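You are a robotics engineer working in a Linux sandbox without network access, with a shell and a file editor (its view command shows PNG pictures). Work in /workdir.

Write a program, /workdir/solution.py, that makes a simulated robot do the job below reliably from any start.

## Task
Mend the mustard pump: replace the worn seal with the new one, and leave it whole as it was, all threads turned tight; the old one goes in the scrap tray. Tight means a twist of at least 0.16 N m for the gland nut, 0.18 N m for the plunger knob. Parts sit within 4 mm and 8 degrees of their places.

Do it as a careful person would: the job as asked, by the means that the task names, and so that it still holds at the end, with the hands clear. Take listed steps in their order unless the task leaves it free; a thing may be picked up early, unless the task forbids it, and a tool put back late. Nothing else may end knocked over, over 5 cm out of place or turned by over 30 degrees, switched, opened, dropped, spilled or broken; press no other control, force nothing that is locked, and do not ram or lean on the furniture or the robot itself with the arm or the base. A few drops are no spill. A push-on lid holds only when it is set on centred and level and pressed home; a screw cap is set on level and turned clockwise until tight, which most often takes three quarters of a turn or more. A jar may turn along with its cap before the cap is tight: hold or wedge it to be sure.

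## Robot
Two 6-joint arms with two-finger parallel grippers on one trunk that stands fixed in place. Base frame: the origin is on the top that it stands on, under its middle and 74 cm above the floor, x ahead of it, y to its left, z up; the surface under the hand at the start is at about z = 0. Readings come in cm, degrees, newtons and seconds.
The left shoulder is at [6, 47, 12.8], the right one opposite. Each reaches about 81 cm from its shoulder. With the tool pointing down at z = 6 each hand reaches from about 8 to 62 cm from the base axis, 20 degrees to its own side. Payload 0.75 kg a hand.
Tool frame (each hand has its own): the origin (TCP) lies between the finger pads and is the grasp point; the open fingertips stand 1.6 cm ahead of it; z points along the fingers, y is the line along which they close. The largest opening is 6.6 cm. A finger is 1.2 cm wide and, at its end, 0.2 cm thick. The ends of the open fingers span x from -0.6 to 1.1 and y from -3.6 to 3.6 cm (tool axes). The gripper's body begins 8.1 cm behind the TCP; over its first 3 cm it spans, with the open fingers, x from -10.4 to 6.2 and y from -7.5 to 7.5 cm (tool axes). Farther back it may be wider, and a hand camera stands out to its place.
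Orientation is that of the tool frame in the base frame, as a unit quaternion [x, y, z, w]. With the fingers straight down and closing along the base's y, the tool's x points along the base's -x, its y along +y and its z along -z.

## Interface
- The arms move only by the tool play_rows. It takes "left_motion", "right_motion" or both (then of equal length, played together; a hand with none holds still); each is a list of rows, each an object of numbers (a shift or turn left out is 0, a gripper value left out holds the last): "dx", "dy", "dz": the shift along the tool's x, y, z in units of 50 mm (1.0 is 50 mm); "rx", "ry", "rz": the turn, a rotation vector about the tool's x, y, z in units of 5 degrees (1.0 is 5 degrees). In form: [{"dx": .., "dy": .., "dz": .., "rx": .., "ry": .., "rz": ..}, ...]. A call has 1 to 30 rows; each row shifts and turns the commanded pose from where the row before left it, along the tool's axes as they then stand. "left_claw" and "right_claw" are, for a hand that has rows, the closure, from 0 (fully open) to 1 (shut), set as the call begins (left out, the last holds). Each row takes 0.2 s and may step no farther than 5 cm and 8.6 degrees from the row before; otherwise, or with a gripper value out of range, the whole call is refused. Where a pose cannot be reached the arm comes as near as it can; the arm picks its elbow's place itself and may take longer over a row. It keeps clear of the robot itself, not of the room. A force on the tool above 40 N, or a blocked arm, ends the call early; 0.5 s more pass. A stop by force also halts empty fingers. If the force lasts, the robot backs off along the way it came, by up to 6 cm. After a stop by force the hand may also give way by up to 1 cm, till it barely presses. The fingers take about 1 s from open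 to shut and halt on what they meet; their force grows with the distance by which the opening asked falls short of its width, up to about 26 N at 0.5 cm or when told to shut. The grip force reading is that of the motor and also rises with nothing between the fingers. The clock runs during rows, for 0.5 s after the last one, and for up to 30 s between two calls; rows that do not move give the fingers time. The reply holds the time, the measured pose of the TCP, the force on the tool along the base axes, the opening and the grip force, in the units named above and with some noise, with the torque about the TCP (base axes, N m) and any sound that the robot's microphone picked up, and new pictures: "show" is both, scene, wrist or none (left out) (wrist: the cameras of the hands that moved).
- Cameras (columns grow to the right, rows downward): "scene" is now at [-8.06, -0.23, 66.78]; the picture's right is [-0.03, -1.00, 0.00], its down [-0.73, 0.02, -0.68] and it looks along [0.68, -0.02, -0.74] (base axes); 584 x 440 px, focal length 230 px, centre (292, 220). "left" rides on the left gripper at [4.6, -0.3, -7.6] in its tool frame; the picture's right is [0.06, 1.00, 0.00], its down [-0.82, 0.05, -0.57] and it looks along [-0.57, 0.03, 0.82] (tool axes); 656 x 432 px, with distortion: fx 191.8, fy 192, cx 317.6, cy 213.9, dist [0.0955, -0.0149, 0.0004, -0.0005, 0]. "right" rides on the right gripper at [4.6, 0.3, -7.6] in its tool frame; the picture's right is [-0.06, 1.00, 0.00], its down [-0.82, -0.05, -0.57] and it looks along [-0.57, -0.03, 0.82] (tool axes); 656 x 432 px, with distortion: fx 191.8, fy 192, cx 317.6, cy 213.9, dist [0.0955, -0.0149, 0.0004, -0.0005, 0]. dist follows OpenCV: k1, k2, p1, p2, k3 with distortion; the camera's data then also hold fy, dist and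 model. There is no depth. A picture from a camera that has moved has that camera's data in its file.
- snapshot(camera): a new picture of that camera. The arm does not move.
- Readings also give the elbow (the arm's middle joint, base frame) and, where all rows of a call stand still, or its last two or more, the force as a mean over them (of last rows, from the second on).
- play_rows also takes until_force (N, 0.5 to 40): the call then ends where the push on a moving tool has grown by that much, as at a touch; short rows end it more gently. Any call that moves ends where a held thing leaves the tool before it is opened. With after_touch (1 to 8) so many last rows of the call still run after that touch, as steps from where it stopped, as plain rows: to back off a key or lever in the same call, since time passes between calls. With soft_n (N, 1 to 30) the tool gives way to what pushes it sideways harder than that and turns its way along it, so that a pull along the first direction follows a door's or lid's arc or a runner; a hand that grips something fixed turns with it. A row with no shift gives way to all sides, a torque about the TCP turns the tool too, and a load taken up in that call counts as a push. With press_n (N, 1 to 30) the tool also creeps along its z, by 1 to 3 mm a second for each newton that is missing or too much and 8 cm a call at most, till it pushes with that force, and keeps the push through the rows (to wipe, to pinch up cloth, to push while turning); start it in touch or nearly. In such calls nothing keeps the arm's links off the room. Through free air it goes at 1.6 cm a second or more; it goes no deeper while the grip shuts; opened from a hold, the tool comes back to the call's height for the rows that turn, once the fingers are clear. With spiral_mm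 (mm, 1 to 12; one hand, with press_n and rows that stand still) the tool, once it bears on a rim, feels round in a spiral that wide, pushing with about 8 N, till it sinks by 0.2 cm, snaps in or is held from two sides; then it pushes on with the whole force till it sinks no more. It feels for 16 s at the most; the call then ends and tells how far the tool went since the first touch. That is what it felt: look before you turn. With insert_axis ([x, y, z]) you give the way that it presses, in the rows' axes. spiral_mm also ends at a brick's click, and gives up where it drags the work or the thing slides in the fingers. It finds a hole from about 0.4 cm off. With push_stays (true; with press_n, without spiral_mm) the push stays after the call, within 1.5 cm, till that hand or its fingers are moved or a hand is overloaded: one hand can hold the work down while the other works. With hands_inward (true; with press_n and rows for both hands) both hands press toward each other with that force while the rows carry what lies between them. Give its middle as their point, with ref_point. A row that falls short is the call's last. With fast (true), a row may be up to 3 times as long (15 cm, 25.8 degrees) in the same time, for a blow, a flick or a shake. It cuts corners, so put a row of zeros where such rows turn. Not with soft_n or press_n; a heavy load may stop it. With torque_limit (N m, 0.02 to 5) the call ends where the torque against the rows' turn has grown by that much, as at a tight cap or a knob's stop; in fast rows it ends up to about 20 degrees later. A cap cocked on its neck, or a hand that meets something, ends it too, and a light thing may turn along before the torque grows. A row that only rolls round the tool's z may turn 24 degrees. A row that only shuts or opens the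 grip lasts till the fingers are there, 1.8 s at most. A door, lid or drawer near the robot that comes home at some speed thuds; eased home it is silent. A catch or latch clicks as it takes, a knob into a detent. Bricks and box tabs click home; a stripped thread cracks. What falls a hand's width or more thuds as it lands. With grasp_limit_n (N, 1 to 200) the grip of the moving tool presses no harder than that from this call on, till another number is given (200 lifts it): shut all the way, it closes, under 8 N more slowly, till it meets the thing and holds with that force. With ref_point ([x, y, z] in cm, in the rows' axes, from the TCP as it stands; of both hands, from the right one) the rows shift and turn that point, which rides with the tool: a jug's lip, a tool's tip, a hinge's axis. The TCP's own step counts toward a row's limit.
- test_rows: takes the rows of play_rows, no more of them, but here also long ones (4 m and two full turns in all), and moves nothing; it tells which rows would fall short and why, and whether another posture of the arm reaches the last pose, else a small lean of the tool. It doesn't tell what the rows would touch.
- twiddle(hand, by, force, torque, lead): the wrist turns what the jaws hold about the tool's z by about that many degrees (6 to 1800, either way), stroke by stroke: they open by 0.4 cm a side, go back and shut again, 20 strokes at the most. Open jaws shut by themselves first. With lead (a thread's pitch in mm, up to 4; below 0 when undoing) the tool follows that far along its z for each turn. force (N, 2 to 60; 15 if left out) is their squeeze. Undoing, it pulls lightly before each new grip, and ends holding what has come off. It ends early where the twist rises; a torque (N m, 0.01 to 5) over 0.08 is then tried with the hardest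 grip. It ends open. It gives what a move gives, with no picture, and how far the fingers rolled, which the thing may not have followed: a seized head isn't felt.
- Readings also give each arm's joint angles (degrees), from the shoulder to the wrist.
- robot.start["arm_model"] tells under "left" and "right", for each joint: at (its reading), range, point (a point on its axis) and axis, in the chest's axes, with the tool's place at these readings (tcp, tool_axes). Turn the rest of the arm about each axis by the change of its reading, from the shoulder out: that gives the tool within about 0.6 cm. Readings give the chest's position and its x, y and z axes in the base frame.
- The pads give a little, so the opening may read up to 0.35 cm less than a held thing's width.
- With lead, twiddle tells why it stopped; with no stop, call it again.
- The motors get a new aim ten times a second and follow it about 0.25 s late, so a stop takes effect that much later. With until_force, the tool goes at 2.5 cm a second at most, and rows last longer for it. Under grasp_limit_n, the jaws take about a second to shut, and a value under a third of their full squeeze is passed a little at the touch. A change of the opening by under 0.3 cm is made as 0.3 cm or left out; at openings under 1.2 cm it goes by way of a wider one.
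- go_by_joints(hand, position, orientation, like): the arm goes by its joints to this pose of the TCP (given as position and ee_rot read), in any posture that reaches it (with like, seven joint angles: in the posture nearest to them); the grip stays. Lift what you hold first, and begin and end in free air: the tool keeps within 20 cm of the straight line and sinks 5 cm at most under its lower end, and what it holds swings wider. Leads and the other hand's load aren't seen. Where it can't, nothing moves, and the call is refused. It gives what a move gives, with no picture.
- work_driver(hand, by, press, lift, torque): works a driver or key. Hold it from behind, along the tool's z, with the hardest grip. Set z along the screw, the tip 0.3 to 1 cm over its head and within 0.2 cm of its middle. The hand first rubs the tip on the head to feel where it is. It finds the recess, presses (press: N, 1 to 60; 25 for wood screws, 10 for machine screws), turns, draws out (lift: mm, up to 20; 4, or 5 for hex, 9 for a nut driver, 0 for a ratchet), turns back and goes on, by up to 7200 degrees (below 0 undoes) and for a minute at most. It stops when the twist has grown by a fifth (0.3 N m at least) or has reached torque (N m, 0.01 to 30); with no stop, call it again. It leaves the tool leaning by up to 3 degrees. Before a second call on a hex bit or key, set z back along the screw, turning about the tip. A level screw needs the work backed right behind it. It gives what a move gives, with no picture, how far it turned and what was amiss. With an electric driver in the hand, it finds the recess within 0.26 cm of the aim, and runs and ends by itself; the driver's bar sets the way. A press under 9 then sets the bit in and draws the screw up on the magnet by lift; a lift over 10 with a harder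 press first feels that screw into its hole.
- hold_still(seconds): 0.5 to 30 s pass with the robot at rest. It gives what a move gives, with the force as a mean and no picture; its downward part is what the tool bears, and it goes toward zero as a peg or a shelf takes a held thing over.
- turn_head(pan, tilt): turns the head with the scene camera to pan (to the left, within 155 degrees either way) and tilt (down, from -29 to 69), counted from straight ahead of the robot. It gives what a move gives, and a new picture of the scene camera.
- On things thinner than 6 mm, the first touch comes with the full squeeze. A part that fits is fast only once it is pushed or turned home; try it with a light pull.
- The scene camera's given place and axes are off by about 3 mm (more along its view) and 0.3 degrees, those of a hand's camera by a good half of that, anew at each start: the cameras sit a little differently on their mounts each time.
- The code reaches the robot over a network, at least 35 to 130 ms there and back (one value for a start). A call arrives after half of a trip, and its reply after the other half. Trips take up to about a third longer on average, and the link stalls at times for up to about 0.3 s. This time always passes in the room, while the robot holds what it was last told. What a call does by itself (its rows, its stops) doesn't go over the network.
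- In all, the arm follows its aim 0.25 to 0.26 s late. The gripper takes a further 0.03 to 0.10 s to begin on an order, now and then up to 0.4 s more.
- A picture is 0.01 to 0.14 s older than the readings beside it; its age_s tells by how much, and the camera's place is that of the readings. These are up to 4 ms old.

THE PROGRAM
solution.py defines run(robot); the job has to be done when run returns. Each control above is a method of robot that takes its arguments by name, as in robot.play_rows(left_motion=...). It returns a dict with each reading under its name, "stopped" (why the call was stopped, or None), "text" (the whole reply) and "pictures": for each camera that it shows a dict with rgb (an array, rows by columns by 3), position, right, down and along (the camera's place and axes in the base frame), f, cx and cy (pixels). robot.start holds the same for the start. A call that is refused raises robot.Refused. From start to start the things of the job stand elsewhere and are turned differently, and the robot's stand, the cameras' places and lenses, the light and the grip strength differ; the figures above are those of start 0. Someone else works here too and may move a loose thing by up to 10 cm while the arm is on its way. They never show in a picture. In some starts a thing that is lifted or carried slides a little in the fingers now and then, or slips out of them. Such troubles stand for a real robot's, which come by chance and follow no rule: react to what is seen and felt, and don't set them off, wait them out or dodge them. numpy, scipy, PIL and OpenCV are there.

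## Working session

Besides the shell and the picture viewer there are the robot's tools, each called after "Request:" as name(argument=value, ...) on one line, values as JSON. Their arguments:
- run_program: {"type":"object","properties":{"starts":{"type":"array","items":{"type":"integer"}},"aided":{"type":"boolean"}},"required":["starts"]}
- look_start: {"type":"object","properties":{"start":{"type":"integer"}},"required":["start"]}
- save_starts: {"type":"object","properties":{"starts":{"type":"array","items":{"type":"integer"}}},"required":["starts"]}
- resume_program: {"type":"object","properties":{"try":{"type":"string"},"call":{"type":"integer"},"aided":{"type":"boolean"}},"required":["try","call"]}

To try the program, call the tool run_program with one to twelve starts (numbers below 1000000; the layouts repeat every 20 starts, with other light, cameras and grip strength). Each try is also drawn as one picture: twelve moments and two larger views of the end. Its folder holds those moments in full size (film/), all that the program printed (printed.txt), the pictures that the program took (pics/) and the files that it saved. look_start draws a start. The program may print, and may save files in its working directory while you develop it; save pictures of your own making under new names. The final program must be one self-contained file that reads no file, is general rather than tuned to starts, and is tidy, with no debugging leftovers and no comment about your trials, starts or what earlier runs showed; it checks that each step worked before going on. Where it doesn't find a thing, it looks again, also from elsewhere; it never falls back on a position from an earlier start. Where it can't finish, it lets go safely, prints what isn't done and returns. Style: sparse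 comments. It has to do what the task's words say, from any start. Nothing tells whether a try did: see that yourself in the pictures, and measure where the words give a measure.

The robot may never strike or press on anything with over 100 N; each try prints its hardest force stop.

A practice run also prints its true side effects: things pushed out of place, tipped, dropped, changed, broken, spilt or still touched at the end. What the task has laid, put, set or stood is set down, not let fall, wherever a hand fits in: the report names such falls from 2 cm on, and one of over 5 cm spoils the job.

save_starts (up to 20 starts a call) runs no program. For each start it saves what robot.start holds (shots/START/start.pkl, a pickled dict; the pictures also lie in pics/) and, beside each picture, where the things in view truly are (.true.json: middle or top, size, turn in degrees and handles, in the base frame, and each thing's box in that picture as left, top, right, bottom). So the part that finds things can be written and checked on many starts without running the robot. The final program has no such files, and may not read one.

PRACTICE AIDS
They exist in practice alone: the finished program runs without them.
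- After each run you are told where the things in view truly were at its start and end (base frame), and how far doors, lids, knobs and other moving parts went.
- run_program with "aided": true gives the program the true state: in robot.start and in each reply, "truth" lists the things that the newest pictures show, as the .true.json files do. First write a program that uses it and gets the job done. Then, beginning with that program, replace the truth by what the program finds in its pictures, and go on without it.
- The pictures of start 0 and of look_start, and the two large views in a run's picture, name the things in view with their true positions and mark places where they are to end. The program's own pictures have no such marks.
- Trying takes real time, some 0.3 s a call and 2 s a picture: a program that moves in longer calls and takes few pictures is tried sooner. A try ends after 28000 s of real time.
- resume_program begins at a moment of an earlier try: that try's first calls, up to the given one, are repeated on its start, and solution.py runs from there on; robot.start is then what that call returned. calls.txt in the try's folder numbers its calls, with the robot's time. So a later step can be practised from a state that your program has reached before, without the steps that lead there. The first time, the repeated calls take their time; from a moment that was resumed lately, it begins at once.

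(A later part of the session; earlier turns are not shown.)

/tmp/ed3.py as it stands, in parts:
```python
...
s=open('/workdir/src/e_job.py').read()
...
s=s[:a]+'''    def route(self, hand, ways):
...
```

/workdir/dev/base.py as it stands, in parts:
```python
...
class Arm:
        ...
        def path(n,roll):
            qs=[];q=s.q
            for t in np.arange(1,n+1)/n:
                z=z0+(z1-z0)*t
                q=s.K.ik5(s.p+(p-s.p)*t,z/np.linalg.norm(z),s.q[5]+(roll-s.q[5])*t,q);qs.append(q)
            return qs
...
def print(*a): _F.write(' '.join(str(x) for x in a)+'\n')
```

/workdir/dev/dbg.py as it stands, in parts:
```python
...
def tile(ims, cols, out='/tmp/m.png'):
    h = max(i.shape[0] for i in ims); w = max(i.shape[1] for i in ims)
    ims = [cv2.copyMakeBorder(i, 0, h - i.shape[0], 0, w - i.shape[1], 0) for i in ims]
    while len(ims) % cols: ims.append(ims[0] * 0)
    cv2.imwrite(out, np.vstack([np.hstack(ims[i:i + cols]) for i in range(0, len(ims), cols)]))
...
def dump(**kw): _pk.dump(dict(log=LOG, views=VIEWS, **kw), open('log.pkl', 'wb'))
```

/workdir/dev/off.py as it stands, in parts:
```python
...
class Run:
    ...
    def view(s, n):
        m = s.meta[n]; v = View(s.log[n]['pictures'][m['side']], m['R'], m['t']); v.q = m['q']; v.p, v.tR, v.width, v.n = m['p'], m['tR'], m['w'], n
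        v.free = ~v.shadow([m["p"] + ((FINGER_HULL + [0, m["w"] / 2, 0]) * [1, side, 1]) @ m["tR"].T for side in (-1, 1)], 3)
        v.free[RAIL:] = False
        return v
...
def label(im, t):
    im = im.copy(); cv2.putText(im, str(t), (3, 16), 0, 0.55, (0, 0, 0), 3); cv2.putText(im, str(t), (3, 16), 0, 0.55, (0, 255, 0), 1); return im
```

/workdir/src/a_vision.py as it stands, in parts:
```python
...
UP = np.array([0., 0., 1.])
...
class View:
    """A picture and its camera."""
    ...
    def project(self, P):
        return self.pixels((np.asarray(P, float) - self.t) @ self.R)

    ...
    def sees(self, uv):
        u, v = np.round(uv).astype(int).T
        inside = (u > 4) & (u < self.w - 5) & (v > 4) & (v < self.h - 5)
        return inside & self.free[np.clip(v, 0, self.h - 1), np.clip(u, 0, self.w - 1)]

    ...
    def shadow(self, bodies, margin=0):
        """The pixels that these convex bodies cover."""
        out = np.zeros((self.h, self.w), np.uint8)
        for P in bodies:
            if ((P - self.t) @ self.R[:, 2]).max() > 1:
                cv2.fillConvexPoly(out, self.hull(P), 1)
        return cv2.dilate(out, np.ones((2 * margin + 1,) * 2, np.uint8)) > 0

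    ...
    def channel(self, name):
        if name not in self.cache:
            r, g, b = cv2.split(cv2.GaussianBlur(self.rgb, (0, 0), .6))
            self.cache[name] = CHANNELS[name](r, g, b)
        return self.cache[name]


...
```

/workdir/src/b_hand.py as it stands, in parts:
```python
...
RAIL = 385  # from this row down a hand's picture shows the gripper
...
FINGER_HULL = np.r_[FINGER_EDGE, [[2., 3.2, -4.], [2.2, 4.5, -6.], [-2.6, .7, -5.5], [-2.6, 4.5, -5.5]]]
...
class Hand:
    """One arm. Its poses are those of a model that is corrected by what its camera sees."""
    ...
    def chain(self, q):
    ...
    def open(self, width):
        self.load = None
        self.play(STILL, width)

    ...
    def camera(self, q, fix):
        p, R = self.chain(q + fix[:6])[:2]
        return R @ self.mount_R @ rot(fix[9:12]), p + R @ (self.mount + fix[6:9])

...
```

```bash
cd /workdir; tail -c +28700 src/e_job.py; echo ------; cat dev/trace.py dev/y1.py dev/y6.py dev/off.py dev/sum.sh dev/mk.sh dev/dbg.py; cat /tmp/job0.py /tmp/v5.py; ls; ls tries 2>/dev/null | tail -30
```

```text
part)
            if self.table.shows_tray(self.active.look(), part.centre):
                return
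            self.fetch(hand, part, upright=False)
        self.set_down(hand, [(0, tray.middle + .4 * UP)])
        if not self.table.shows_tray(hand.look(), part.centre):
            raise Trouble(f'the {part.name} is not in the tray')

    def install(self, part):
        hand = self.worker
        if part.level is None:
            self.fetch(hand, part)
            self.put_on(part)
        elif not part.pitch:
            self.take_hold(part, 0., part.force)
        hand.open(part.width + 1.4)
        if part.pitch:
            self.screw_on(part)
        hand.move(self.table.pump + (ABOVE_ROD + 1) * UP, step=1.5)
        if not part.pitch and not self.on_rod(part):
            part.level = part.centre = None
            raise Trouble(f'the {part.name} is not on the pump')

    def inspect(self):
        fit = next(self.see_whole_pump(self.side_views(self.worker), self.nut.shape, .5), None)
        if fit is None:
            raise Trouble('the pump is not to be seen')
        for part, level in zip((self.nut, self.knob), fit.levels[2:]):
            if level > part.seat + .35:
                raise Trouble(f'the {part.name} is not on its seat')
        self.scrap(self.worn)
        self.go_home()

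    def recover(self):
        """Backs off, takes a new look at the table and sets down what is still held."""
        hand = self.active
        if hand:
            hand.take(self.robot.hold_still(seconds=1))
            part = hand.load
            if part and (part.level is not None or hand.slipped()):
                part.centre = None
                hand.open(part.width + 1.4)
            rise = ABOVE_ROD + 1 - hand.p[2] if self.on_axis(hand) else min(4, 20 - hand.p[2])
            if rise > 0:
                hand.move(hand.p + rise * UP, hand.R, step=1)
        self.survey()
        if hand and hand.load:
            self.put_aside(hand)

    def attempt(self, step, *parts):
        """Does a step, beginning again after trouble; False if it cannot be done."""
        for tries in range(TRIES):
            try:
                if tries:
                    self.recover()
                step(*parts)
                return True
            except Exception as trouble:
                print(f'Trouble: {trouble}')
        return False

    def steps(self):
        return ([('finding the pump and the tray', self.take_stock)]
                + [(f'taking off the {p.name}', self.remove, p) for p in (self.knob, self.spring, self.nut, self.bush)]
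                + [('putting the worn seal in the tray', self.scrap, self.worn)]
                + [(f'fitting the {p.name}', self.install, p) for p in (self.seal, self.bush, self.nut, self.spring, self.knob)]
                + [('the final check', self.inspect)])


def run(robot):
    job = Job(robot)
    steps = job.steps()
    while steps and job.attempt(*steps[0][1:]):
        del steps[0]
    if steps:
        job.attempt(job.recover)
        job.attempt(job.go_home)
        print('Not done: ' + ', '.join(step[0] for step in steps))
    else:
        print('The pump is mended and the worn seal is in the tray.')
------
def _short(a):
    if isinstance(a, Part): return a.name
    if isinstance(a, Hand): return a.side
    if isinstance(a, View): return 'view%s' % getattr(a, 'n', '')
    if isinstance(a, Fit): return 'Fit(%s tilt %s lv %s share %s)' % (a.foot, np.degrees(a.axis[:2]), a.levels, a.share)
    if isinstance(a, list) and len(a) > 5: return '[%d]' % len(a)
    if isinstance(a, (tuple, list)): return '(' + ', '.join(_short(x) for x in a) + ')'
    if isinstance(a, dict): return 'reply'
    if isinstance(a, Shape): return 'shape'
    if isinstance(a, float): return '%.2f' % a
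    return str(a)
_depth = [0]
JOB = []
def _tr(name):
    t = truth(name.split()[0] if name != 'plunger knob' else 'knob') if name != 'spring' else truth('spring')
    return '' if not t else ' T%s/%s/%s' % (t['centre'], t['tilt'], t['yaw'])
def trace(cls, name, enter=False, hand=True):
    f = getattr(cls, name)
    def g(s, *a, **k):
        if enter: dbg(' ' * _depth[0] + '> %s %s' % (name, _short(a)))
        _depth[0] += 1
        try: r = f(s, *a, **k)
        except Trouble as e:
            _depth[0] -= 1; dbg(' ' * _depth[0] + '!! %s: %s' % (name, e)); raise
        _depth[0] -= 1
        if not enter:
            H = s if isinstance(s, Hand) else (s.active or s.hands[0]) if isinstance(s, Job) else None
            parts = [x for x in a if isinstance(x, Part)] or ([H.load] if H and H.load else [])
            ex = ''
            for p in parts:
                ex += ' s%.2f' % getattr(p, 'score', 0) * (name == 'examine') + ' [%s]' % ('held %s %s' % (p.held[0], '%.0f' % p.slant(p.held[1])) if H and H.load is p else 'lv %.2f' % p.level if p.level is not None else 'at %s %s' % (p.centre, p.axis)) + _tr(p.name)
            if H and hand: ex += ' p %s r %.0f w %s Fz %s Tz %s' % (H.p, H.q[5], H.width, H.reply[H.side + '_force'][2], H.reply[H.side + '_torque'][2])
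            dbg(' ' * _depth[0] + '%d t%.0f %s%s -> %s%s' % (len(LOG) - 1, LOG[-1]['time_s'], name, _short([x for x in a if not isinstance(x, (Part, Hand))]), _short(r) if r is not None else '', ex))
        return r
    setattr(cls, name, g)
for _n in ('survey', 'calibrate', 'pick', 'find', 'set_down', 'fetch', 'take_off', 'remove', 'scrap', 'put_on', 'install', 'screw_on', 'recover', 'inspect'): trace(Job, _n, True)
for _n in ('see_pump', 'see_load', 'examine', 'stance', 'hover', 'tighten', 'on_rod', 'spot_part'): trace(Job, _n, hand=False)
for _n in ('stroke', 'close_on'): trace(Job, _n)
trace(Hand, 'open')
_cal = Hand.calibrate
def _cal2(s, fits, foot):
    try: r = _cal(s, fits, foot); return r
    finally: dbg('  cal', s.side, s.fix, 'misfit %.3f' % s.misfit, [f.share for f in fits])
Hand.calibrate = _cal2
_move = Hand.move
def _move2(s, p, *a, **k):
    _move(s, p, *a, **k)
    if k.get('touching'): dbg(' ' * _depth[0] + '%d touch to %s err %s Fz %s' % (len(LOG) - 1, p, s.p - p, s.reply[s.side + '_force'][2]))
Hand.move = _move2
_follow = Hand.follow
def _follow2(s, path, touching=False):
    _follow(s, path, touching)
    e = s.p - s.pose(path[-1])[0]
    if np.linalg.norm(e) > 1.2 and not touching: dbg(' ' * _depth[0] + '%d ASTRAY %s at %s sag %s elbow %.0f' % (len(LOG) - 1, e, s.p, s.sag, s.q[2]))
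Hand.follow = _follow2
def state(job):
    out = dict(table=job.table, worker=job.worker and job.worker.side, active=job.active and job.active.side, n=len(LOG) - 1,
               parts=[{k: v for k, v in p.__dict__.items() if k in ('level', 'centre', 'axis', 'held')} for p in job.parts],
               hands=[{k: (v.name if k == 'load' and v else v) for k, v in h.__dict__.items() if k not in ('robot', 'reply')} for h in job.hands])
    out['table'] = {k: (v.__dict__ if isinstance(v, Plate) else v) for k, v in job.table.__dict__.items() if k not in ('first', 'parts')}
    return out
def checkpoint(job, name): _pk.dump(state(job), open('cp_%s.pkl' % name.replace(' ', '_'), 'wb')); dbg('== checkpoint', name, 'call', len(LOG) - 1)
def restore(robot, path):
    d = _pk.load(open(path, 'rb'))
    class Rb: start = _pk.load(open('/workdir/shots/0/start.pkl', 'rb'))
    job = Job(Rb); job.robot = robot; T = d['table']
    if 'tray_axes' in T: T['tray'] = dict(middle=T['tray'], axes=T.pop('tray_axes'))
    for k, v in T.items():
        if isinstance(v, dict): getattr(job.table, k).__dict__.update(v)
        else: setattr(job.table, k, v)
    for p, s in zip(job.parts, d['parts']): p.__dict__.update({k: s[k] for k in ('level', 'centre', 'axis', 'held')})
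    for h, s in zip(job.hands, d['hands']):
        h.__dict__.update(s); h.along = s.get('along', -UP); h.robot = robot; h.take(robot.start)
        h.load = next((p for p in job.parts if p.name == s['load']), None)
    job.worker, job.active = (next((h for h in job.hands if h.side == d[k]), None) for k in ('worker', 'active'))
    import os
    first = os.path.dirname(path) + '/first.pkl'
    if os.path.exists(first): job.table.first = View(_pk.load(open(first, 'rb')))
    return job
_survey = Job.survey
def _survey2(s):
    v = _survey(s)
    if s.table.first is v: _pk.dump(LOG[-1]['pictures']['scene'], open('first.pkl', 'wb'))
    v.n = len(LOG) - 1
    return v
Job.survey = _survey2
trace(Hand, 'feel')
RESUME = None
_run = run
def run(robot):
    import traceback
    robot = Spy(robot); job = restore(robot, RESUME[0]) if RESUME else Job(robot)
    steps = job.steps()
    try:
        for i, st in enumerate(steps):
            if RESUME and i < RESUME[1]: continue
            checkpoint(job, '%d' % i); dbg('==== ', st[0])
            if not job.attempt(*st[1:]):
                job.attempt(job.recover); job.attempt(job.go_home); print('NOT DONE', st[0]); break
            if i == 0: dbg('pump', job.table.pump, job.table.spout, 'seal', job.seal.centre, 'worker', job.worker.side)
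        else: print('DONE')
        print('calls', len(LOG), 'time', LOG[-1]['time_s'])
    except Exception: print(traceback.format_exc())
    finally: dump()
CP, SEED, N = '/workdir/runs/031_start11/cp_6.pkl', 1, 12
def run(robot):
    global TRIES
    import traceback
    TRIES = 3
    robot = Spy(robot); job = restore(robot, CP); H = job.worker
    rng = np.random.default_rng(SEED); lost = []
    order = [job.spring, job.bush, job.nut, job.knob, job.seal, job.spring]
    def drop(part):
        job.fetch(H, part, upright=False)
        for _ in range(20):
            r, th = rng.choice([1, 2, 3, 4.5, 6, 7.5]), rng.uniform(0, 360)
            q = H.upright(job.table.pump + r * heading(th) + 24.6 * UP, roll=rng.uniform(-150, 150))
            if q is not None: break
        job.travel(H, q); H.open(part.width + 1.6); part.centre = None
        H.play([STILL[0]] * 10)
        dbg('DROP', part.name, r, '%.0f' % th, 'pump', job.table.pump)
    try:
        job.survey()
        for i in range(N):
            part = order[i % len(order)]
            if part in lost: continue
            dbg('==== trial', i, part.name)
            if not job.attempt(drop, part): lost.append(part); print('NO FETCH', i, part.name); continue
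            job.recover(); dbg('LANDED', _tr(part.name)); t0 = LOG[-1]['time_s']; where = _tr(part.name)
            ok = job.attempt(job.remove, part)
            print('trial', i, part.name, where, 'OK' if ok else 'FAILED', '%.0f s' % (LOG[-1]['time_s'] - t0), _tr(part.name))
            if not ok: lost.append(part); job.attempt(job.recover)
            checkpoint(job, 't%d' % i)
    except Exception: print(traceback.format_exc())
    finally: dump()
# offline use: from off import *
import os, sys, pickle, glob
os.chdir('/tmp')
for _f in sorted(glob.glob('/workdir/src/[a-z]_*.py')) + ['/workdir/dev/dbg.py']: exec(compile(open(_f).read(), _f, 'exec'))
class Run:
    def __init__(s, name):
        d = pickle.load(open(glob.glob(f'/workdir/runs/{name}*/log.pkl')[0], 'rb')); s.d = d; s.log = d['log']; s.meta = {m['n']: m for m in d['views']}
    def view(s, n):
        m = s.meta[n]; v = View(s.log[n]['pictures'][m['side']], m['R'], m['t']); v.q = m['q']; v.p, v.tR, v.width, v.n = m['p'], m['tR'], m['w'], n
        v.free = ~v.shadow([m["p"] + ((FINGER_HULL + [0, m["w"] / 2, 0]) * [1, side, 1]) @ m["tR"].T for side in (-1, 1)], 3)
        v.free[RAIL:] = False
        return v
    def truth(s, n, name):
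        for r in s.log[n::-1]:
            for t in r.get('truth', []):
                if 'centre' in t and name in t['name']: return t
def label(im, t):
    im = im.copy(); cv2.putText(im, str(t), (3, 16), 0, 0.55, (0, 0, 0), 3); cv2.putText(im, str(t), (3, 16), 0, 0.55, (0, 255, 0), 1); return im
#!/bin/bash
# short digest of a run
for d in "$@"; do echo "######## $d"; cat runs/$d/printed.txt | cut -c1-200; grep -E "^====|!!|   ! |feel|tighten|worker|cal " runs/$d/dbg.txt | grep -v "^ *!! \(install\|remove\|scrap\|take_off\|fetch\|pick\|set_down\)" | cut -c1-170; done
#!/bin/bash
cd /workdir; cat src/[a-z]_*.py dev/dbg.py "$@" > solution.py
import pickle as _pk, time as _time
np.set_printoptions(precision=2, suppress=True, linewidth=170)
_F = open('dbg.txt', 'w', buffering=1)
LOG = []
VIEWS = []
def dbg(*a): _F.write(' '.join(str(x) for x in a) + '\n')
_STD = ('time_s', 'left_', 'right_', 'chest', 'head', 'left joints', 'right joints', 'stops so far')
def extra(r): return ' | '.join(l for l in r['text'].split('\n') if not l.startswith(_STD))
class Spy:
    def __init__(s, robot): s.r = robot; s.start = robot.start; s.Refused = robot.Refused; LOG.append(robot.start)
    def __getattr__(s, k):
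        f = getattr(s.r, k)
        def g(**kw):
            r = f(**kw); LOG.append(r)
            e = extra(r)
            if r['stopped'] or (e and k != 'snapshot' and not kw.get('show')): dbg('   !', len(LOG) - 1, k, r['stopped'], e[:300])
            return r
        return g
def truth(name):
    for r in LOG[::-1]:
        for t in r.get('truth', []):
            if 'centre' in t and name in t['name']: return t
def say(H, text='', *names):
    r = H.reply
    dbg(len(LOG) - 1, H.side[0], 't', r['time_s'], text, 'p', H.p, 'tilt', np.degrees(H.R[:2, 2]), 'roll %.0f' % H.q[5], 'w', H.width, r[H.side + "_grasp_force"], 'F', r[H.side + '_force'], 'Tz', r[H.side + '_torque'][2])
    for t in r.get('truth', []):
        if 'centre' in t and any(n in t['name'] for n in names): dbg('        ', t['name'], t['centre'], 'yaw', t['yaw'], 'tilt', t['tilt'], t['foot_top_z'])
def draw(view, fits, box=None, s=3):
    im = cv2.resize(view.rgb.astype(np.uint8)[..., ::-1], None, fx=s, fy=s, interpolation=cv2.INTER_CUBIC)
    cs, _ = cv2.findContours(cv2.resize(view.free.astype(np.uint8), None, fx=s, fy=s, interpolation=0), cv2.RETR_LIST, cv2.CHAIN_APPROX_NONE); cv2.drawContours(im, cs, -1, (255, 0, 255), 1)
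    for f in fits:
        if f is None or not hasattr(f, 'uv'): continue
        for (u, v), ok in zip(f.uv, f.good): cv2.circle(im, (int((u + .5) * s), int((v + .5) * s)), 1, (0, 255, 0) if ok else (0, 0, 255), -1)
    if box: im = im[int(box[1] * s):int(box[3] * s), int(box[0] * s):int(box[2] * s)]
    return im
def tile(ims, cols, out='/tmp/m.png'):
    h = max(i.shape[0] for i in ims); w = max(i.shape[1] for i in ims)
    ims = [cv2.copyMakeBorder(i, 0, h - i.shape[0], 0, w - i.shape[1], 0) for i in ims]
    while len(ims) % cols: ims.append(ims[0] * 0)
    cv2.imwrite(out, np.vstack([np.hstack(ims[i:i + cols]) for i in range(0, len(ims), cols)]))
_look = Hand.look
def _look2(s):
    v = _look(s); v.n = len(LOG) - 1
    VIEWS.append(dict(n=v.n, side=s.side, R=v.R, t=v.t, p=s.p, tR=s.R, q=s.q, w=s.width)); return v
Hand.look = _look2
def dump(**kw): _pk.dump(dict(log=LOG, views=VIEWS, **kw), open('log.pkl', 'wb'))
import sys; sys.path.insert(0,'/workdir/dev')
from off import *
_src=open('/workdir/dev/trace.py').read()
exec(_src[_src.index('def state'):_src.index('_survey = ')])
_pk=pickle
class Rb: start=pickle.load(open('/workdir/shots/0/start.pkl','rb'))
import sys; sys.path.insert(0,'/workdir/dev')
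from off import *
# v5.py scale box run:n run:n ...
S=float(sys.argv[1]); x0,y0,x1,y1=map(int,sys.argv[2].split(',')); cols=int(sys.argv[3])
ims=[]; runs={}
for a in sys.argv[4:]:
    rn,ns=a.split(':')
    if rn not in runs: runs={rn:Run(rn)}
    for n in ns.split(','):
        v=runs[rn].view(int(n)); ims.append(label(cv2.resize(v.rgb.astype(np.uint8)[y0:y1,x0:x1,::-1],None,fx=S,fy=S,interpolation=cv2.INTER_CUBIC),rn+' '+n))
tile(ims,cols)
__pycache__
dev
pics
runs
shots
solution.py
src
start0
```

```bash
cd /workdir; ls runs | tail -40 | tr '\n' ' '; head -30 runs/038_start87/dbg.txt | cut -c1-220; head -30 runs/038_start87/calls.txt | cut -c1-200; grep -h "^pump" runs/03[58]*/dbg.txt
```

```text
031_start0 031_start11 031_start5 031_start6 032_start11 033_start11 034_start41 034_start44 034_start45 034_start50 034_start53 034_start55 034_start57 034_start59 035_start44 035_start50 035_start53 035_start57 035_start62 035_start63 035_start67 035_start68 035_start69 035_start72 035_start74 035_start76 036_start69 037_start69 038_start44 038_start62 038_start69 038_start78 038_start80 038_start84 038_start85 038_start86 038_start87 038_start89 038_start91 038_start93 == checkpoint 0 call 0
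====  finding the pump and the tray
> survey ()
3 t7 spot_part(view3, [29.65  1.98 -0.  ]) -> ([ 23.22 -29.38   0.5 ]) [at None [0. 0. 1.]] T[22.8, -29.5, 0.5]/0/41.0
> calibrate (right)
  cal right [-0.39 -0.28  0.42  1.97  1.77 -0.09  0.   -0.   -0.   -0.    0.03  0.02] misfit 0.000 [array([0.94, 0.79, 1.  , 1.  ])]
  cal right [-1.05  0.07  0.18  2.12  1.91 -1.79  0.   -0.    0.    0.01 -0.06 -0.07] misfit 0.021 [array([0.94, 0.79, 1.  , 1.  ]), array([1.  , 0.83, 1.  , 0.  ])]
  cal right [-1.38 -0.01  0.21  1.76  2.12 -3.04 -0.   -0.    0.   -0.12 -0.03 -0.08] misfit 0.013 [array([0.94, 0.79, 1.  , 1.  ]), array([1.  , 0.83, 1.  , 0.  ]), array([1.  , 1.  , 0.94, 1.  ])]
  cal right [-1.38 -0.01  0.21  1.76  2.12 -3.04 -0.   -0.    0.   -0.12 -0.03 -0.08] misfit 0.013 [array([0.94, 0.79, 1.  , 1.  ]), array([1.  , 0.83, 1.  , 0.  ]), array([1.  , 1.  , 0.94, 1.  ])]
> calibrate (left)
  cal left [ 0.2  -0.03  0.08 -0.02 -0.31 -0.29  0.   -0.    0.   -0.    0.    0.01] misfit 0.000 [array([1.  , 0.92, 0.95, 0.78])]
  cal left [ 0.38  0.1  -0.08 -0.24 -0.12 -0.16 -0.   -0.   -0.    0.   -0.    0.  ] misfit 0.000 [array([1.  , 0.92, 0.95, 0.78]), array([1.  , 0.67, 0.92, 0.  ])]
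  cal left [ 0.03 -0.49  0.41 -0.43  0.12 -1.1  -0.02  0.    0.   -0.17 -0.12 -0.06] misfit 0.000 [array([1.  , 0.92, 0.95, 0.78]), array([1.  , 0.67, 0.92, 0.  ]), array([0.  , 1.  , 0.94, 1.  ]), array([0.  , 0.94, 0.9
pump [29.49  2.31  0.  ] [-0.9  -0.44  0.  ] seal [ 23.22 -29.38   0.5 ] worker left
== checkpoint 1 call 20
====  taking off the plunger knob
> remove (plunger knob)
 > take_off (plunger knob)
   21 t50 open(5.53) ->  p [29.9   2.21 24.24] r 121 w 5.51 Fz -5.5 Tz -0.03
   23 t54 see_pump(view23) -> Fit([29.49  2.34 -0.04] tilt [-0.06 -0.09] lv [10.4  11.5  19.35] share [1.   0.89 1.  ]) [lv 19.31] T[29.5, 2.0, 20.4]/0/-90.0
   27 t61 close_on([29.47  2.31 20.26], [0. 0. 1.], 200) ->  [held [-0.06  0.    0.93] 0] T[29.5, 2.0, 20.4]/0/-90.0 p [29.52  2.27 21.2 ] r -159 w 3.96 Fz 0.2 Tz -0.04
  29 t65 stroke(-1, 200) -> reply [held [-0.06  0.    0.93] 0] T[29.5, 2.0, 20.5]/0/-130.0 p [29.48  2.29 21.24] r 160 w 3.96 Fz 0.5 Tz -0.02
  30 t66 open(5.43) ->  p [29.49  2.3  21.24] r 160 w 5.45 Fz 2.3 Tz 0.01
   32 t70 see_pump(view32) -> Fit([29.48  2.31 -0.05] tilt [-0.02 -0.01] lv [10.4  11.5  19.45] share [1.   0.91 0.84]) [lv 19.39] T[29.5, 2.0, 20.5]/0/-130.0
   33 t72 close_on([29.47  2.31 20.34], [0. 0. 1.], 200) ->  [held [0.08 0.   0.89] 0] T[29.5, 2.0, 20.5]/0/-130.0 p [29.42  2.38 21.24] r -160 w 4.06 Fz 9.7 Tz -0.02
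  35 t76 stroke(-1, 200) -> reply [held [0.08 0.   0.89] 0] T[29.5, 2.0, 20.6]/0/-170.0 p [29.48  2.44 21.32] r 160 w 4.06 Fz 0.5 Tz -0.04
  36 t78 open(5.43) ->  p [29.45  2.47 21.32] r 160 w 5.48 Fz -6.2 Tz 0.0
   38 t82 see_pump(view38) -> Fit([29.48  2.34 -0.06] tilt [ 0.01 -0.05] lv [10.4  11.5  19.56] share [1.   0.91 0.83]) [lv 19.50] T[29.5, 2.0, 20.6]/0/-170.0
   41 t86 close_on([29.48  2.32 20.45], [0. 0. 1.], 200) ->  [held [-0.03  0.    1.  ] -0] T[29.5, 2.0, 20.6]/0/-170.0 p [29.51  2.31 21.45] r -159 w 4.03 Fz 7.0 Tz -0.06
  43 t91 stroke(-1, 200) -> reply [held [-0.03  0.    1.  ] -0] T[29.5, 2.0, 20.7]/0/149.0 p [29.48  2.27 21.54] r 161 w 4.03 Fz -5.6 Tz -0.06
1 4.4 s play_rows
2 5.6 s play_rows
3 6.7 s turn_head
4 10.2 s play_rows
5 11.0 s play_rows
6 13.1 s play_rows
7 13.9 s play_rows
8 16.7 s play_rows
9 17.5 s play_rows
10 22.3 s play_rows
11 25.4 s play_rows
12 26.2 s play_rows
13 28.3 s play_rows
14 29.0 s play_rows
15 35.0 s play_rows
16 35.8 s play_rows
17 40.6 s play_rows
18 41.4 s play_rows
19 46.4 s play_rows
20 47.2 s play_rows
21 50.1 s play_rows
22 53.2 s play_rows
23 54.0 s play_rows
24 56.1 s play_rows
25 57.5 s play_rows
26 58.9 s play_rows
27 60.6 s play_rows
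28 61.5 s play_rows
29 64.9 s play_rows
30 65.9 s play_rows
pump [29.18  1.84  0.  ] [-1.    0.07  0.  ] seal [ 17.74 -14.91   0.5 ] worker left
pump [29.44 -3.62  0.  ] [-1.    0.03  0.  ] seal [ 13.22 -24.27   0.5 ] worker right
pump [24.46 -8.18  0.  ] [-1.   -0.03  0.  ] seal [  6.98 -23.51   0.5 ] worker right
pump [18.98 -3.14  0.  ] [-1.   -0.03  0.  ] seal [  7.97 -29.07   0.5 ] worker right
pump [29.28  1.97  0.  ] [-1.    0.07  0.  ] seal [ 34.36 -11.64   0.5 ] worker left
pump [24.52 -7.96  0.  ] [-1.    0.03  0.  ] seal None worker right
pump [29.65  2.36  0.  ] [-0.99  0.14  0.  ] seal [ 23.13 -29.57   0.5 ] worker left
pump [29.87 -2.98  0.  ] [-0.99 -0.14  0.  ] seal [ 30.75 -16.31   0.5 ] worker right
pump [28.67 -7.94  0.  ] [-0.99 -0.14  0.  ] seal [ 42.19 -33.21   0.5 ] worker right
pump [24.65 -3.09  0.  ] [-1.   -0.03  0.  ] seal [ 32.91 -18.71   0.5 ] worker right
pump [29.22  6.97  0.  ] [-0.79  0.62  0.  ] seal [ 26.74 -27.89   0.5 ] worker left
pump [24.46  2.27  0.  ] [-1.    0.03  0.  ] seal [ 31.54 -16.25   0.5 ] worker left
pump [29.2   1.89  0.  ] [-1.    0.07  0.  ] seal [ 17.75 -14.93   0.5 ] worker left
pump [29.29  1.95  0.  ] [-1.    0.03  0.  ] seal [ 34.36 -11.64   0.5 ] worker left
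pump [28.67 -7.95  0.  ] [-0.99 -0.14  0.  ] seal [ 42.19 -33.21   0.5 ] worker right
pump [24.61 -8.14  0.  ] [-1.   -0.03  0.  ] seal [ 21.42 -19.04   0.5 ] worker right
pump [29.34 -3.1   0.  ] [-1.   -0.03  0.  ] seal [ 36.17 -32.02   0.5 ] worker right
pump [29.68  2.09  0.  ] [-1.    0.07  0.  ] seal [ 18.34 -15.23   0.5 ] worker left
pump [29.31 -7.89  0.  ] [-1.   -0.03  0.  ] seal [ 21.08 -27.27   0.5 ] worker right
pump [25.24  2.44  0.  ] [-0.83  0.56  0.  ] seal None worker left
pump [29.49  2.31  0.  ] [-0.9  -0.44  0.  ] seal [ 23.22 -29.38   0.5 ] worker left
pump [29.28 -8.3   0.  ] [-0.99 -0.14  0.  ] seal [ 43.13 -33.58   0.5 ] worker right
pump [29.95 -3.43  0.  ] [-1.   -0.03  0.  ] seal [  5.89 -16.58   0.5 ] worker right
pump [24.43 -8.16  0.  ] [-0.99 -0.14  0.  ] seal [  6.87 -23.55   0.5 ] worker right
```

```bash
cd /tmp; cat > s1.py <<'E'
import sys; sys.path.insert(0,'/workdir/dev')
from off import *
ims=[]
for rn in ('038_start87','038_start86'):
    r=Run(rn)
    ns=[n for n in r.meta if n<=22]
    print(rn, [(n,r.meta[n]['side']) for n in ns])
    for n in ns:
        if r.meta[n]['side']=='left': ims.append(label(cv2.resize(r.view(n).rgb.astype(np.uint8)[...,::-1],None,fx=.7,fy=.7),rn+' %d'%n))
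    sc=r.log[3]['pictures']['scene']['rgb'][100:330,190:400,::-1]
    ims.append(cv2.resize(sc,None,fx=1.3,fy=1.3))
    del r
tile(ims,3)
E
python3 s1.py
```

```text
038_start87 [(5, 'right'), (7, 'right'), (9, 'right'), (12, 'left'), (14, 'left'), (16, 'left'), (18, 'left'), (20, 'left')]
038_start86 [(5, 'right'), (7, 'right'), (9, 'right'), (12, 'left'), (14, 'left'), (16, 'left'), (18, 'left'), (20, 'left')]
```

View /tmp/m.png

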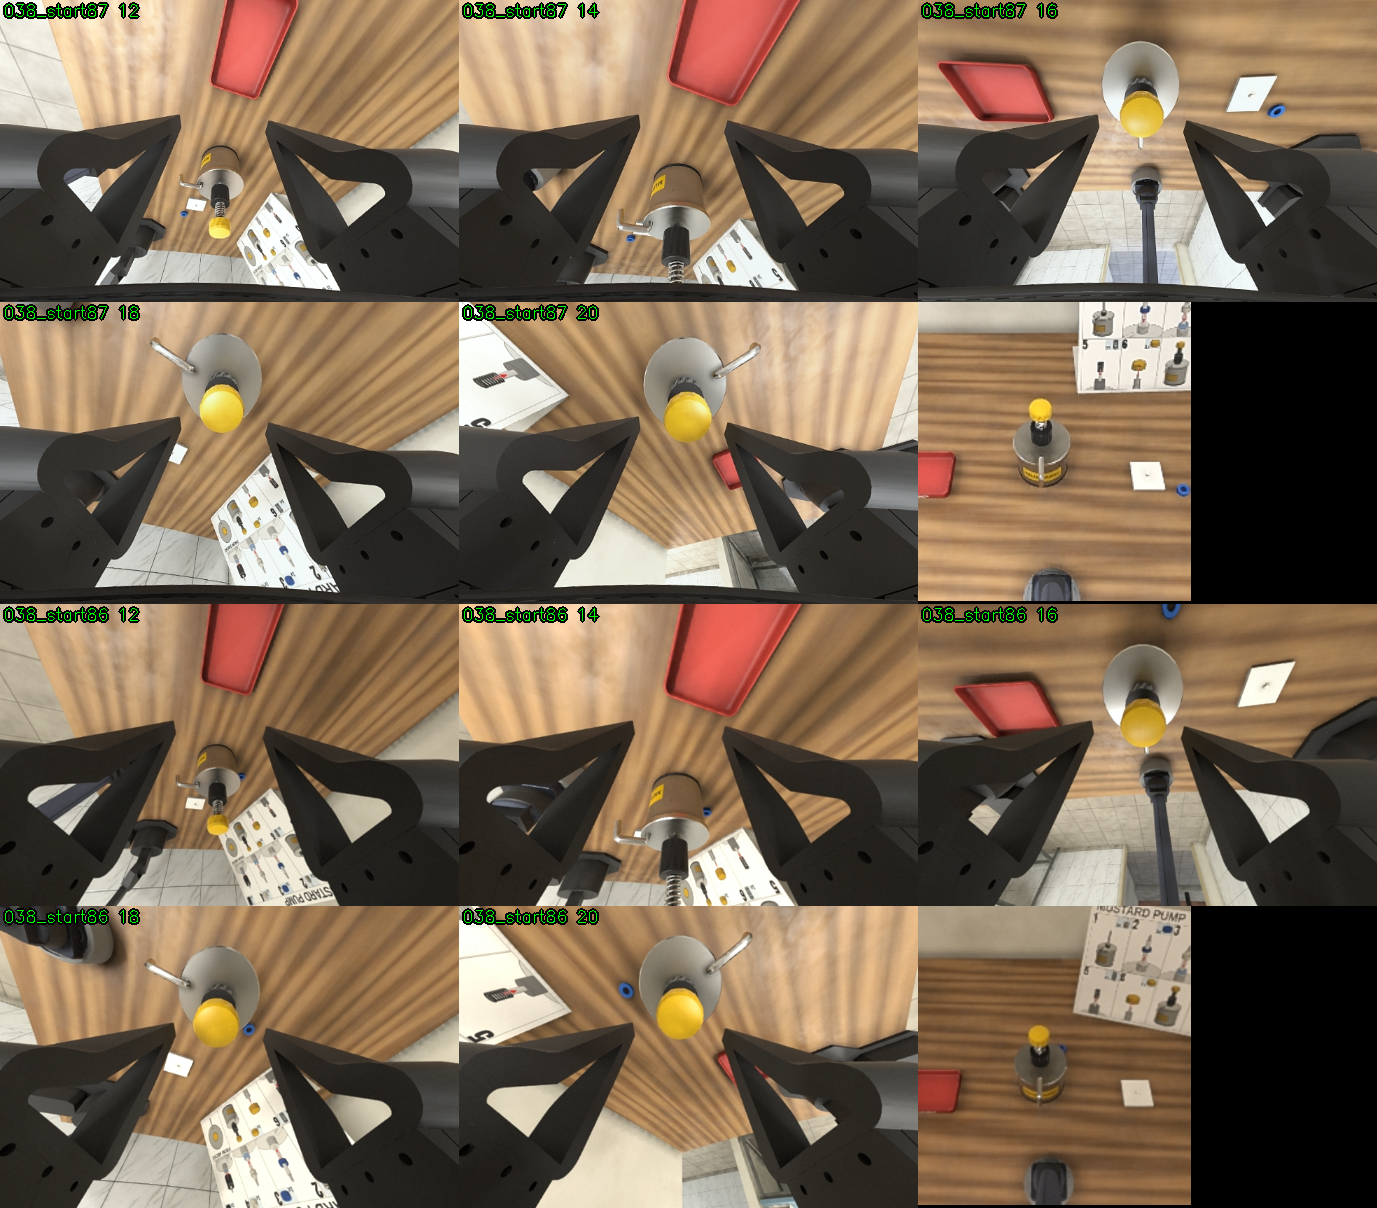

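```bash
cd /tmp; cat > s2.py <<'E'
import sys; sys.path.insert(0,'/workdir/dev')
from off import *
out={}
for d in sorted(glob.glob('/workdir/runs/03[458]_*')):
    rn=os.path.basename(d)
    try:
        r=Run(rn); cp=pickle.load(open(d+'/cp_1.pkl','rb'))
    except Exception as e: print(rn,e); continue
    vs=[]
    for n,m in r.meta.items():
        if n<=cp['n']:
            H=Hand(type('R',(),dict(start=r.log[0])),m['side']); h=[h for h in cp['hands'] if h['side']==m['side']][0]
            H.mount=h['mount']; R,t=H.camera(m['q'],h['fix']); p,tR=H.chain(m['q']+h['fix'][:6])[:2]
            vs.append(dict(pic=r.log[n]['pictures'][m['side']],R=R,t=t,p=p,tR=tR,w=m['w'],side=m['side'],n=n))
    sc=[l['pictures']['scene'] for l in r.log[1:8] if 'scene' in l.get('pictures',{})][0]
    pickle.dump(dict(vs=vs,scene=sc,pump=cp['table']['pump'],spout=cp['table']['spout'],worker=cp['worker']),open('/tmp/sp_%s.pkl'%rn,'wb'))
    print(rn,len(vs),[t for t in r.log[0].get('truth',[]) if 'jar' in t['name'] or 'pump' in t['name']][:1])
    del r
E
python3 s2.py | cut -c1-300
```

```text
034_start41 8 [{'name': 'mustard pump', 'centre': [27.3, -3.0, 10.4], 'size': [12.0, 16.5, 20.8], 'yaw': -90.0, 'tilt': 0, 'foot_top_z': [0.0, 20.8]}]
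034_start44 [Errno 2] No such file or directory: '/workdir/runs/034_start44/cp_1.pkl'
034_start45 16 [{'name': 'mustard pump', 'centre': [27.3, -8.0, 10.4], 'size': [12.0, 16.5, 20.8], 'yaw': -90.0, 'tilt': 0, 'foot_top_z': [0.0, 20.8]}]
034_start50 8 [{'name': 'mustard pump', 'centre': [27.3, -3.0, 10.4], 'size': [12.0, 16.5, 20.8], 'yaw': -90.0, 'tilt': 0, 'foot_top_z': [0.0, 20.8]}]
034_start53 [Errno 2] No such file or directory: '/workdir/runs/034_start53/cp_1.pkl'
034_start55 8 [{'name': 'mustard pump', 'centre': [27.3, 7.0, 10.4], 'size': [12.0, 16.5, 20.8], 'yaw': -90.0, 'tilt': 0, 'foot_top_z': [0.0, 20.8]}]
034_start57 [Errno 2] No such file or directory: '/workdir/runs/034_start57/cp_1.pkl'
034_start59 8 [{'name': 'mustard pump', 'centre': [22.3, 2.0, 10.4], 'size': [12.0, 16.5, 20.8], 'yaw': -90.0, 'tilt': 0, 'foot_top_z': [0.0, 20.8]}]
035_start44 8 [{'name': 'mustard pump', 'centre': [27.3, 2.0, 10.4], 'size': [12.0, 16.5, 20.8], 'yaw': -90.0, 'tilt': 0, 'foot_top_z': [0.0, 20.8]}]
035_start50 8 [{'name': 'mustard pump', 'centre': [27.3, -3.0, 10.4], 'size': [12.0, 16.5, 20.8], 'yaw': -90.0, 'tilt': 0, 'foot_top_z': [0.0, 20.8]}]
035_start53 8 [{'name': 'mustard pump', 'centre': [22.3, -8.0, 10.4], 'size': [12.0, 16.5, 20.8], 'yaw': -90.0, 'tilt': 0, 'foot_top_z': [0.0, 20.8]}]
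035_start57 8 [{'name': 'mustard pump', 'centre': [17.3, -3.0, 10.4], 'size': [12.0, 16.5, 20.8], 'yaw': -90.0, 'tilt': 0, 'foot_top_z': [0.0, 20.8]}]
035_start62 8 [{'name': 'mustard pump', 'centre': [27.3, 2.0, 10.4], 'size': [12.0, 16.5, 20.8], 'yaw': -90.0, 'tilt': 0, 'foot_top_z': [0.0, 20.8]}]
035_start63 8 [{'name': 'mustard pump', 'centre': [22.3, -8.0, 10.4], 'size': [12.0, 16.5, 20.8], 'yaw': -90.0, 'tilt': 0, 'foot_top_z': [0.0, 20.8]}]
035_start67 8 [{'name': 'mustard pump', 'centre': [27.3, 2.0, 10.4], 'size': [12.0, 16.5, 20.8], 'yaw': -90.0, 'tilt': 0, 'foot_top_z': [0.0, 20.8]}]
035_start68 8 [{'name': 'mustard pump', 'centre': [27.3, -3.0, 10.4], 'size': [12.0, 16.5, 20.8], 'yaw': -90.0, 'tilt': 0, 'foot_top_z': [0.0, 20.8]}]
035_start69 8 [{'name': 'mustard pump', 'centre': [27.3, -8.0, 10.4], 'size': [12.0, 16.5, 20.8], 'yaw': -90.0, 'tilt': 0, 'foot_top_z': [0.0, 20.8]}]
035_start72 8 [{'name': 'mustard pump', 'centre': [22.3, -3.0, 10.4], 'size': [12.0, 16.5, 20.8], 'yaw': -90.0, 'tilt': 0, 'foot_top_z': [0.0, 20.8]}]
035_start74 8 [{'name': 'mustard pump', 'centre': [27.3, 7.0, 10.4], 'size': [12.0, 16.5, 20.8], 'yaw': -90.0, 'tilt': 0, 'foot_top_z': [0.0, 20.8]}]
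035_start76 8 [{'name': 'mustard pump', 'centre': [22.3, 2.0, 10.4], 'size': [12.0, 16.5, 20.8], 'yaw': -90.0, 'tilt': 0, 'foot_top_z': [0.0, 20.8]}]
038_start44 8 [{'name': 'mustard pump', 'centre': [27.3, 2.0, 10.4], 'size': [12.0, 16.5, 20.8], 'yaw': -90.0, 'tilt': 0, 'foot_top_z': [0.0, 20.8]}]
038_start62 8 [{'name': 'mustard pump', 'centre': [27.3, 2.0, 10.4], 'size': [12.0, 16.5, 20.8], 'yaw': -90.0, 'tilt': 0, 'foot_top_z': [0.0, 20.8]}]
038_start69 8 [{'name': 'mustard pump', 'centre': [27.3, -8.0, 10.4], 'size': [12.0, 16.5, 20.8], 'yaw': -90.0, 'tilt': 0, 'foot_top_z': [0.0, 20.8]}]
038_start78 8 [{'name': 'mustard pump', 'centre': [22.3, -8.0, 10.4], 'size': [12.0, 16.5, 20.8], 'yaw': -90.0, 'tilt': 0, 'foot_top_z': [0.0, 20.8]}]
038_start80 8 [{'name': 'mustard pump', 'centre': [27.3, -3.0, 10.4], 'size': [12.0, 16.5, 20.8], 'yaw': -90.0, 'tilt': 0, 'foot_top_z': [0.0, 20.8]}]
038_start84 8 [{'name': 'mustard pump', 'centre': [27.3, 2.0, 10.4], 'size': [12.0, 16.5, 20.8], 'yaw': -90.0, 'tilt': 0, 'foot_top_z': [0.0, 20.8]}]
038_start85 8 [{'name': 'mustard pump', 'centre': [27.3, -8.0, 10.4], 'size': [12.0, 16.5, 20.8], 'yaw': -90.0, 'tilt': 0, 'foot_top_z': [0.0, 20.8]}]
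038_start86 8 [{'name': 'mustard pump', 'centre': [22.3, 2.0, 10.4], 'size': [12.0, 16.5, 20.8], 'yaw': -90.0, 'tilt': 0, 'foot_top_z': [0.0, 20.8]}]
038_start87 8 [{'name': 'mustard pump', 'centre': [27.3, 2.0, 10.4], 'size': [12.0, 16.5, 20.8], 'yaw': -90.0, 'tilt': 0, 'foot_top_z': [0.0, 20.8]}]
038_start89 8 [{'name': 'mustard pump', 'centre': [27.3, -8.0, 10.4], 'size': [12.0, 16.5, 20.8], 'yaw': -90.0, 'tilt': 0, 'foot_top_z': [0.0, 20.8]}]
038_start91 8 [{'name': 'mustard pump', 'centre': [27.3, -3.0, 10.4], 'size': [12.0, 16.5, 20.8], 'yaw': -90.0, 'tilt': 0, 'foot_top_z': [0.0, 20.8]}]
038_start93 8 [{'name': 'mustard pump', 'centre': [22.3, -8.0, 10.4], 'size': [12.0, 16.5, 20.8], 'yaw': -90.0, 'tilt': 0, 'foot_top_z': [0.0, 20.8]}]
```

```bash
cd /tmp; cat > s3.py <<'E'
import sys; sys.path.insert(0,'/workdir/dev')
from off import *
def load(f):
    d=pickle.load(open(f,'rb')); vs=[]
    for m in d['vs']:
        v=View(m['pic'],m['R'],m['t'])
        v.free = ~v.shadow([m["p"] + ((FINGER_HULL + [0, m["w"] / 2, 0]) * [1, side, 1]) @ m["tR"].T for side in (-1, 1)], 3); v.free[RAIL:]=False
        v.side=m['side']; v.n=m['n']; vs.append(v)
    return d,vs
if __name__=='__main__':
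  ims=[]
  for rn in ('038_start87','038_start86','035_start74','038_start69'):
    d,vs=load('/tmp/sp_%s.pkl'%rn)
    turns=np.radians(np.arange(0,360,1)); ways=np.c_[np.cos(turns),np.sin(turns),0*turns]
    col=[]
    for v in vs+[View(d['scene'])]:
        P=d['pump']+np.arange(3.5,12,.15)[:,None,None]*ways+12.5*UP
        uv=v.project(P).astype(np.float32)
        im=cv2.remap(v.rgb.astype(np.uint8)[...,::-1].copy(),uv,None,cv2.INTER_LINEAR)
        col.append(im); col.append(im[:3]*0)
    ims.append(label(np.vstack(col),rn))
  tile(ims,4)
E
python3 s3.py
```

```text
(no output)
```

View /tmp/m.png

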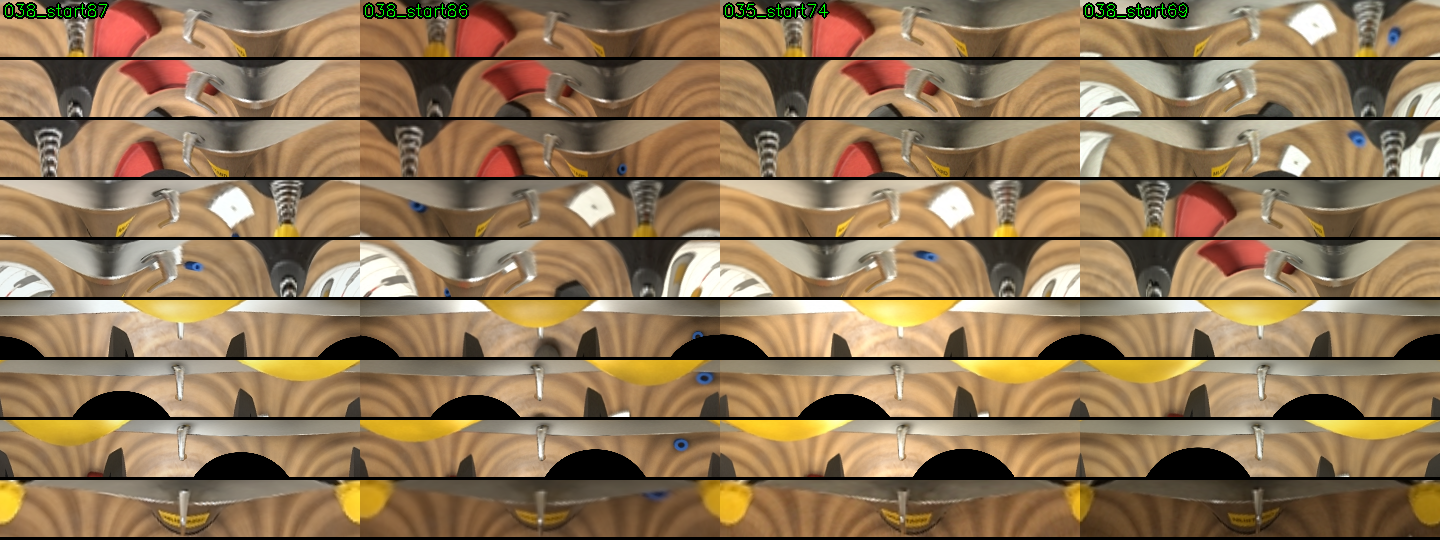

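```bash
cd /tmp; cat > s4.py <<'E'
from s3 import *
turns=np.radians(np.arange(0,360,2)); ways=np.c_[np.cos(turns),np.sin(turns),0*turns]
def score(pump,views,z,off=.9):
    s=np.zeros(len(ways))
    for view in views:
        for r in np.arange(6.5,10,.5):
            uv=[view.project(pump+r*ways+side*np.cross(UP,ways)+z*UP) for side in (0,off,-off)]
            mid,a,b=(map_coordinates(view.channel('grey'),u.T[::-1],order=1,mode='nearest') for u in uv)
            s+=np.clip(mid-np.maximum(a,b),0,3)*view.sees(uv[0])
    return s
for f in sorted(glob.glob('/tmp/sp_*.pkl')):
    d,vs=load(f); w=[v for v in vs if v.side==d['worker']][-5:]
    line=f[8:-4]
    for views,z in ((w,11.3),(w,11.6),(w,11.9),(w[-3:],11.6),([View(d['scene'])],11.6)):
        s=score(d['pump'],views,z); i=s.argmax(); far=np.abs((np.arange(180)-i+90)%180-90)>8
        line+=' | %3d %5.1f %4.1f'%(2*i,s[i],s[far].max())
    print(line)
E
python3 s4.py
```

```text
034_start41 | 178  53.0 12.9 | 178  72.3  9.4 | 180  73.4 10.5 | 180  51.6  6.0 | 176  15.1  3.6
034_start45 | 180  49.2  9.3 | 178  67.1  9.7 | 180  77.6 10.5 | 180  51.0  7.1 | 180  21.0  4.9
034_start50 | 178  48.0  7.8 | 178  66.4 10.5 | 178  71.2 10.9 | 178  48.2  7.0 | 176  21.0  4.7
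034_start55 | 182  54.0 11.0 | 182  74.4 14.5 | 180  74.3 17.2 | 180  53.6  6.3 | 182  19.9  5.0
034_start59 | 182  60.9 13.8 | 182  74.3 13.5 | 180  82.0 13.5 | 180  56.9  4.3 | 180  19.8  3.6
035_start44 | 180  58.6  6.6 | 180  76.2  7.2 | 180  88.7  8.0 | 180  57.1  3.3 | 180  19.7  6.1
035_start50 | 178  51.3  7.9 | 178  68.5 10.0 | 178  83.8 12.6 | 178  51.2  5.8 | 176  21.0  2.7
035_start53 | 178  51.8 13.1 | 178  72.6 15.1 | 180  79.4 16.3 | 180  51.8  7.6 | 176  19.3  2.6
035_start57 | 180  53.9  9.5 | 178  70.0  9.6 | 180  86.8  8.8 | 180  53.8  5.7 | 178  19.9  3.6
035_start62 | 180  59.1 24.1 | 180  74.8 26.3 | 180  84.2 24.5 | 180  57.0 13.5 | 182  16.9  2.7
035_start63 | 180  57.9 15.2 | 180  74.6 12.2 | 182  88.1 12.7 | 180  57.0 11.0 | 180  19.7  9.5
035_start67 | 180  51.0  8.6 | 182  71.5 10.1 | 180  82.9 12.5 | 180  51.5  4.5 | 180  20.5  3.1
035_start68 | 180  56.0 17.5 | 180  76.6 18.4 | 180  87.7 16.6 | 180  55.8 18.4 | 182  18.6  4.3
035_start69 | 180  52.7 12.2 | 180  70.4 12.5 | 180  88.4 13.4 | 180  54.0  5.3 | 178  21.0  4.9
035_start72 | 180  54.6  9.1 | 180  71.4  8.8 | 180  88.7  9.7 | 180  54.5  6.9 | 178  20.4  4.1
035_start74 | 180  52.4 15.1 | 182  72.0 14.7 | 180  90.2 14.8 | 180  54.0  4.6 | 180  21.0  3.8
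035_start76 | 182  59.4 12.2 | 182  81.5 12.5 | 182  94.5 15.4 | 180  60.2  4.0 | 180  21.0  3.6
038_start44 | 180  59.7  8.0 | 180  80.6  7.8 | 180  90.6  8.2 | 180  60.0  3.7 | 180  19.0  4.8
038_start62 | 180  61.2 26.9 | 180  79.1 25.7 | 180  88.0 27.8 | 180  60.0 12.5 | 182  16.9  4.2
038_start69 | 180  52.7  7.8 | 178  69.5  7.3 | 180  88.2  7.5 | 180  54.0  4.1 | 178  21.0  4.8
038_start78 | 180  61.8 11.9 | 180  79.7 13.2 | 182  91.9 14.3 | 180  60.2  8.6 | 182  18.9  2.5
038_start80 | 180  59.0 12.7 | 180  75.9 13.6 | 180  91.2 14.7 | 180  60.0  3.8 | 178  20.2  5.3
038_start84 | 180  58.5  9.1 | 180  76.5  8.9 | 180  89.3  8.7 | 180  59.8  3.9 | 182  19.8  4.8
038_start85 | 180  54.0  7.2 | 178  67.1  6.7 | 180  87.0  6.2 | 180  54.0  6.0 | 178  21.0  4.6
038_start86 | 180  51.2 12.8 | 182  70.5 12.7 | 180  89.9 11.8 | 180  51.0 12.5 | 180  18.3  6.6
038_start87 | 180  56.9 14.8 | 182  75.0 16.1 | 180  88.2 19.2 | 180  57.0  3.9 | 182  20.6  3.8
038_start89 | 178  50.9 12.9 | 178  72.1 15.6 | 178  79.9 18.2 | 178  51.3  4.7 | 178  19.0  2.7
038_start91 | 178  58.1 10.0 | 178  74.2 11.6 | 180  82.1 13.4 | 180  54.3  6.9 | 180  18.7  5.7
038_start93 | 180  50.9 11.2 | 178  72.9 13.3 | 180  84.0 15.3 | 180  51.3  3.8 | 178  18.3  2.8
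```

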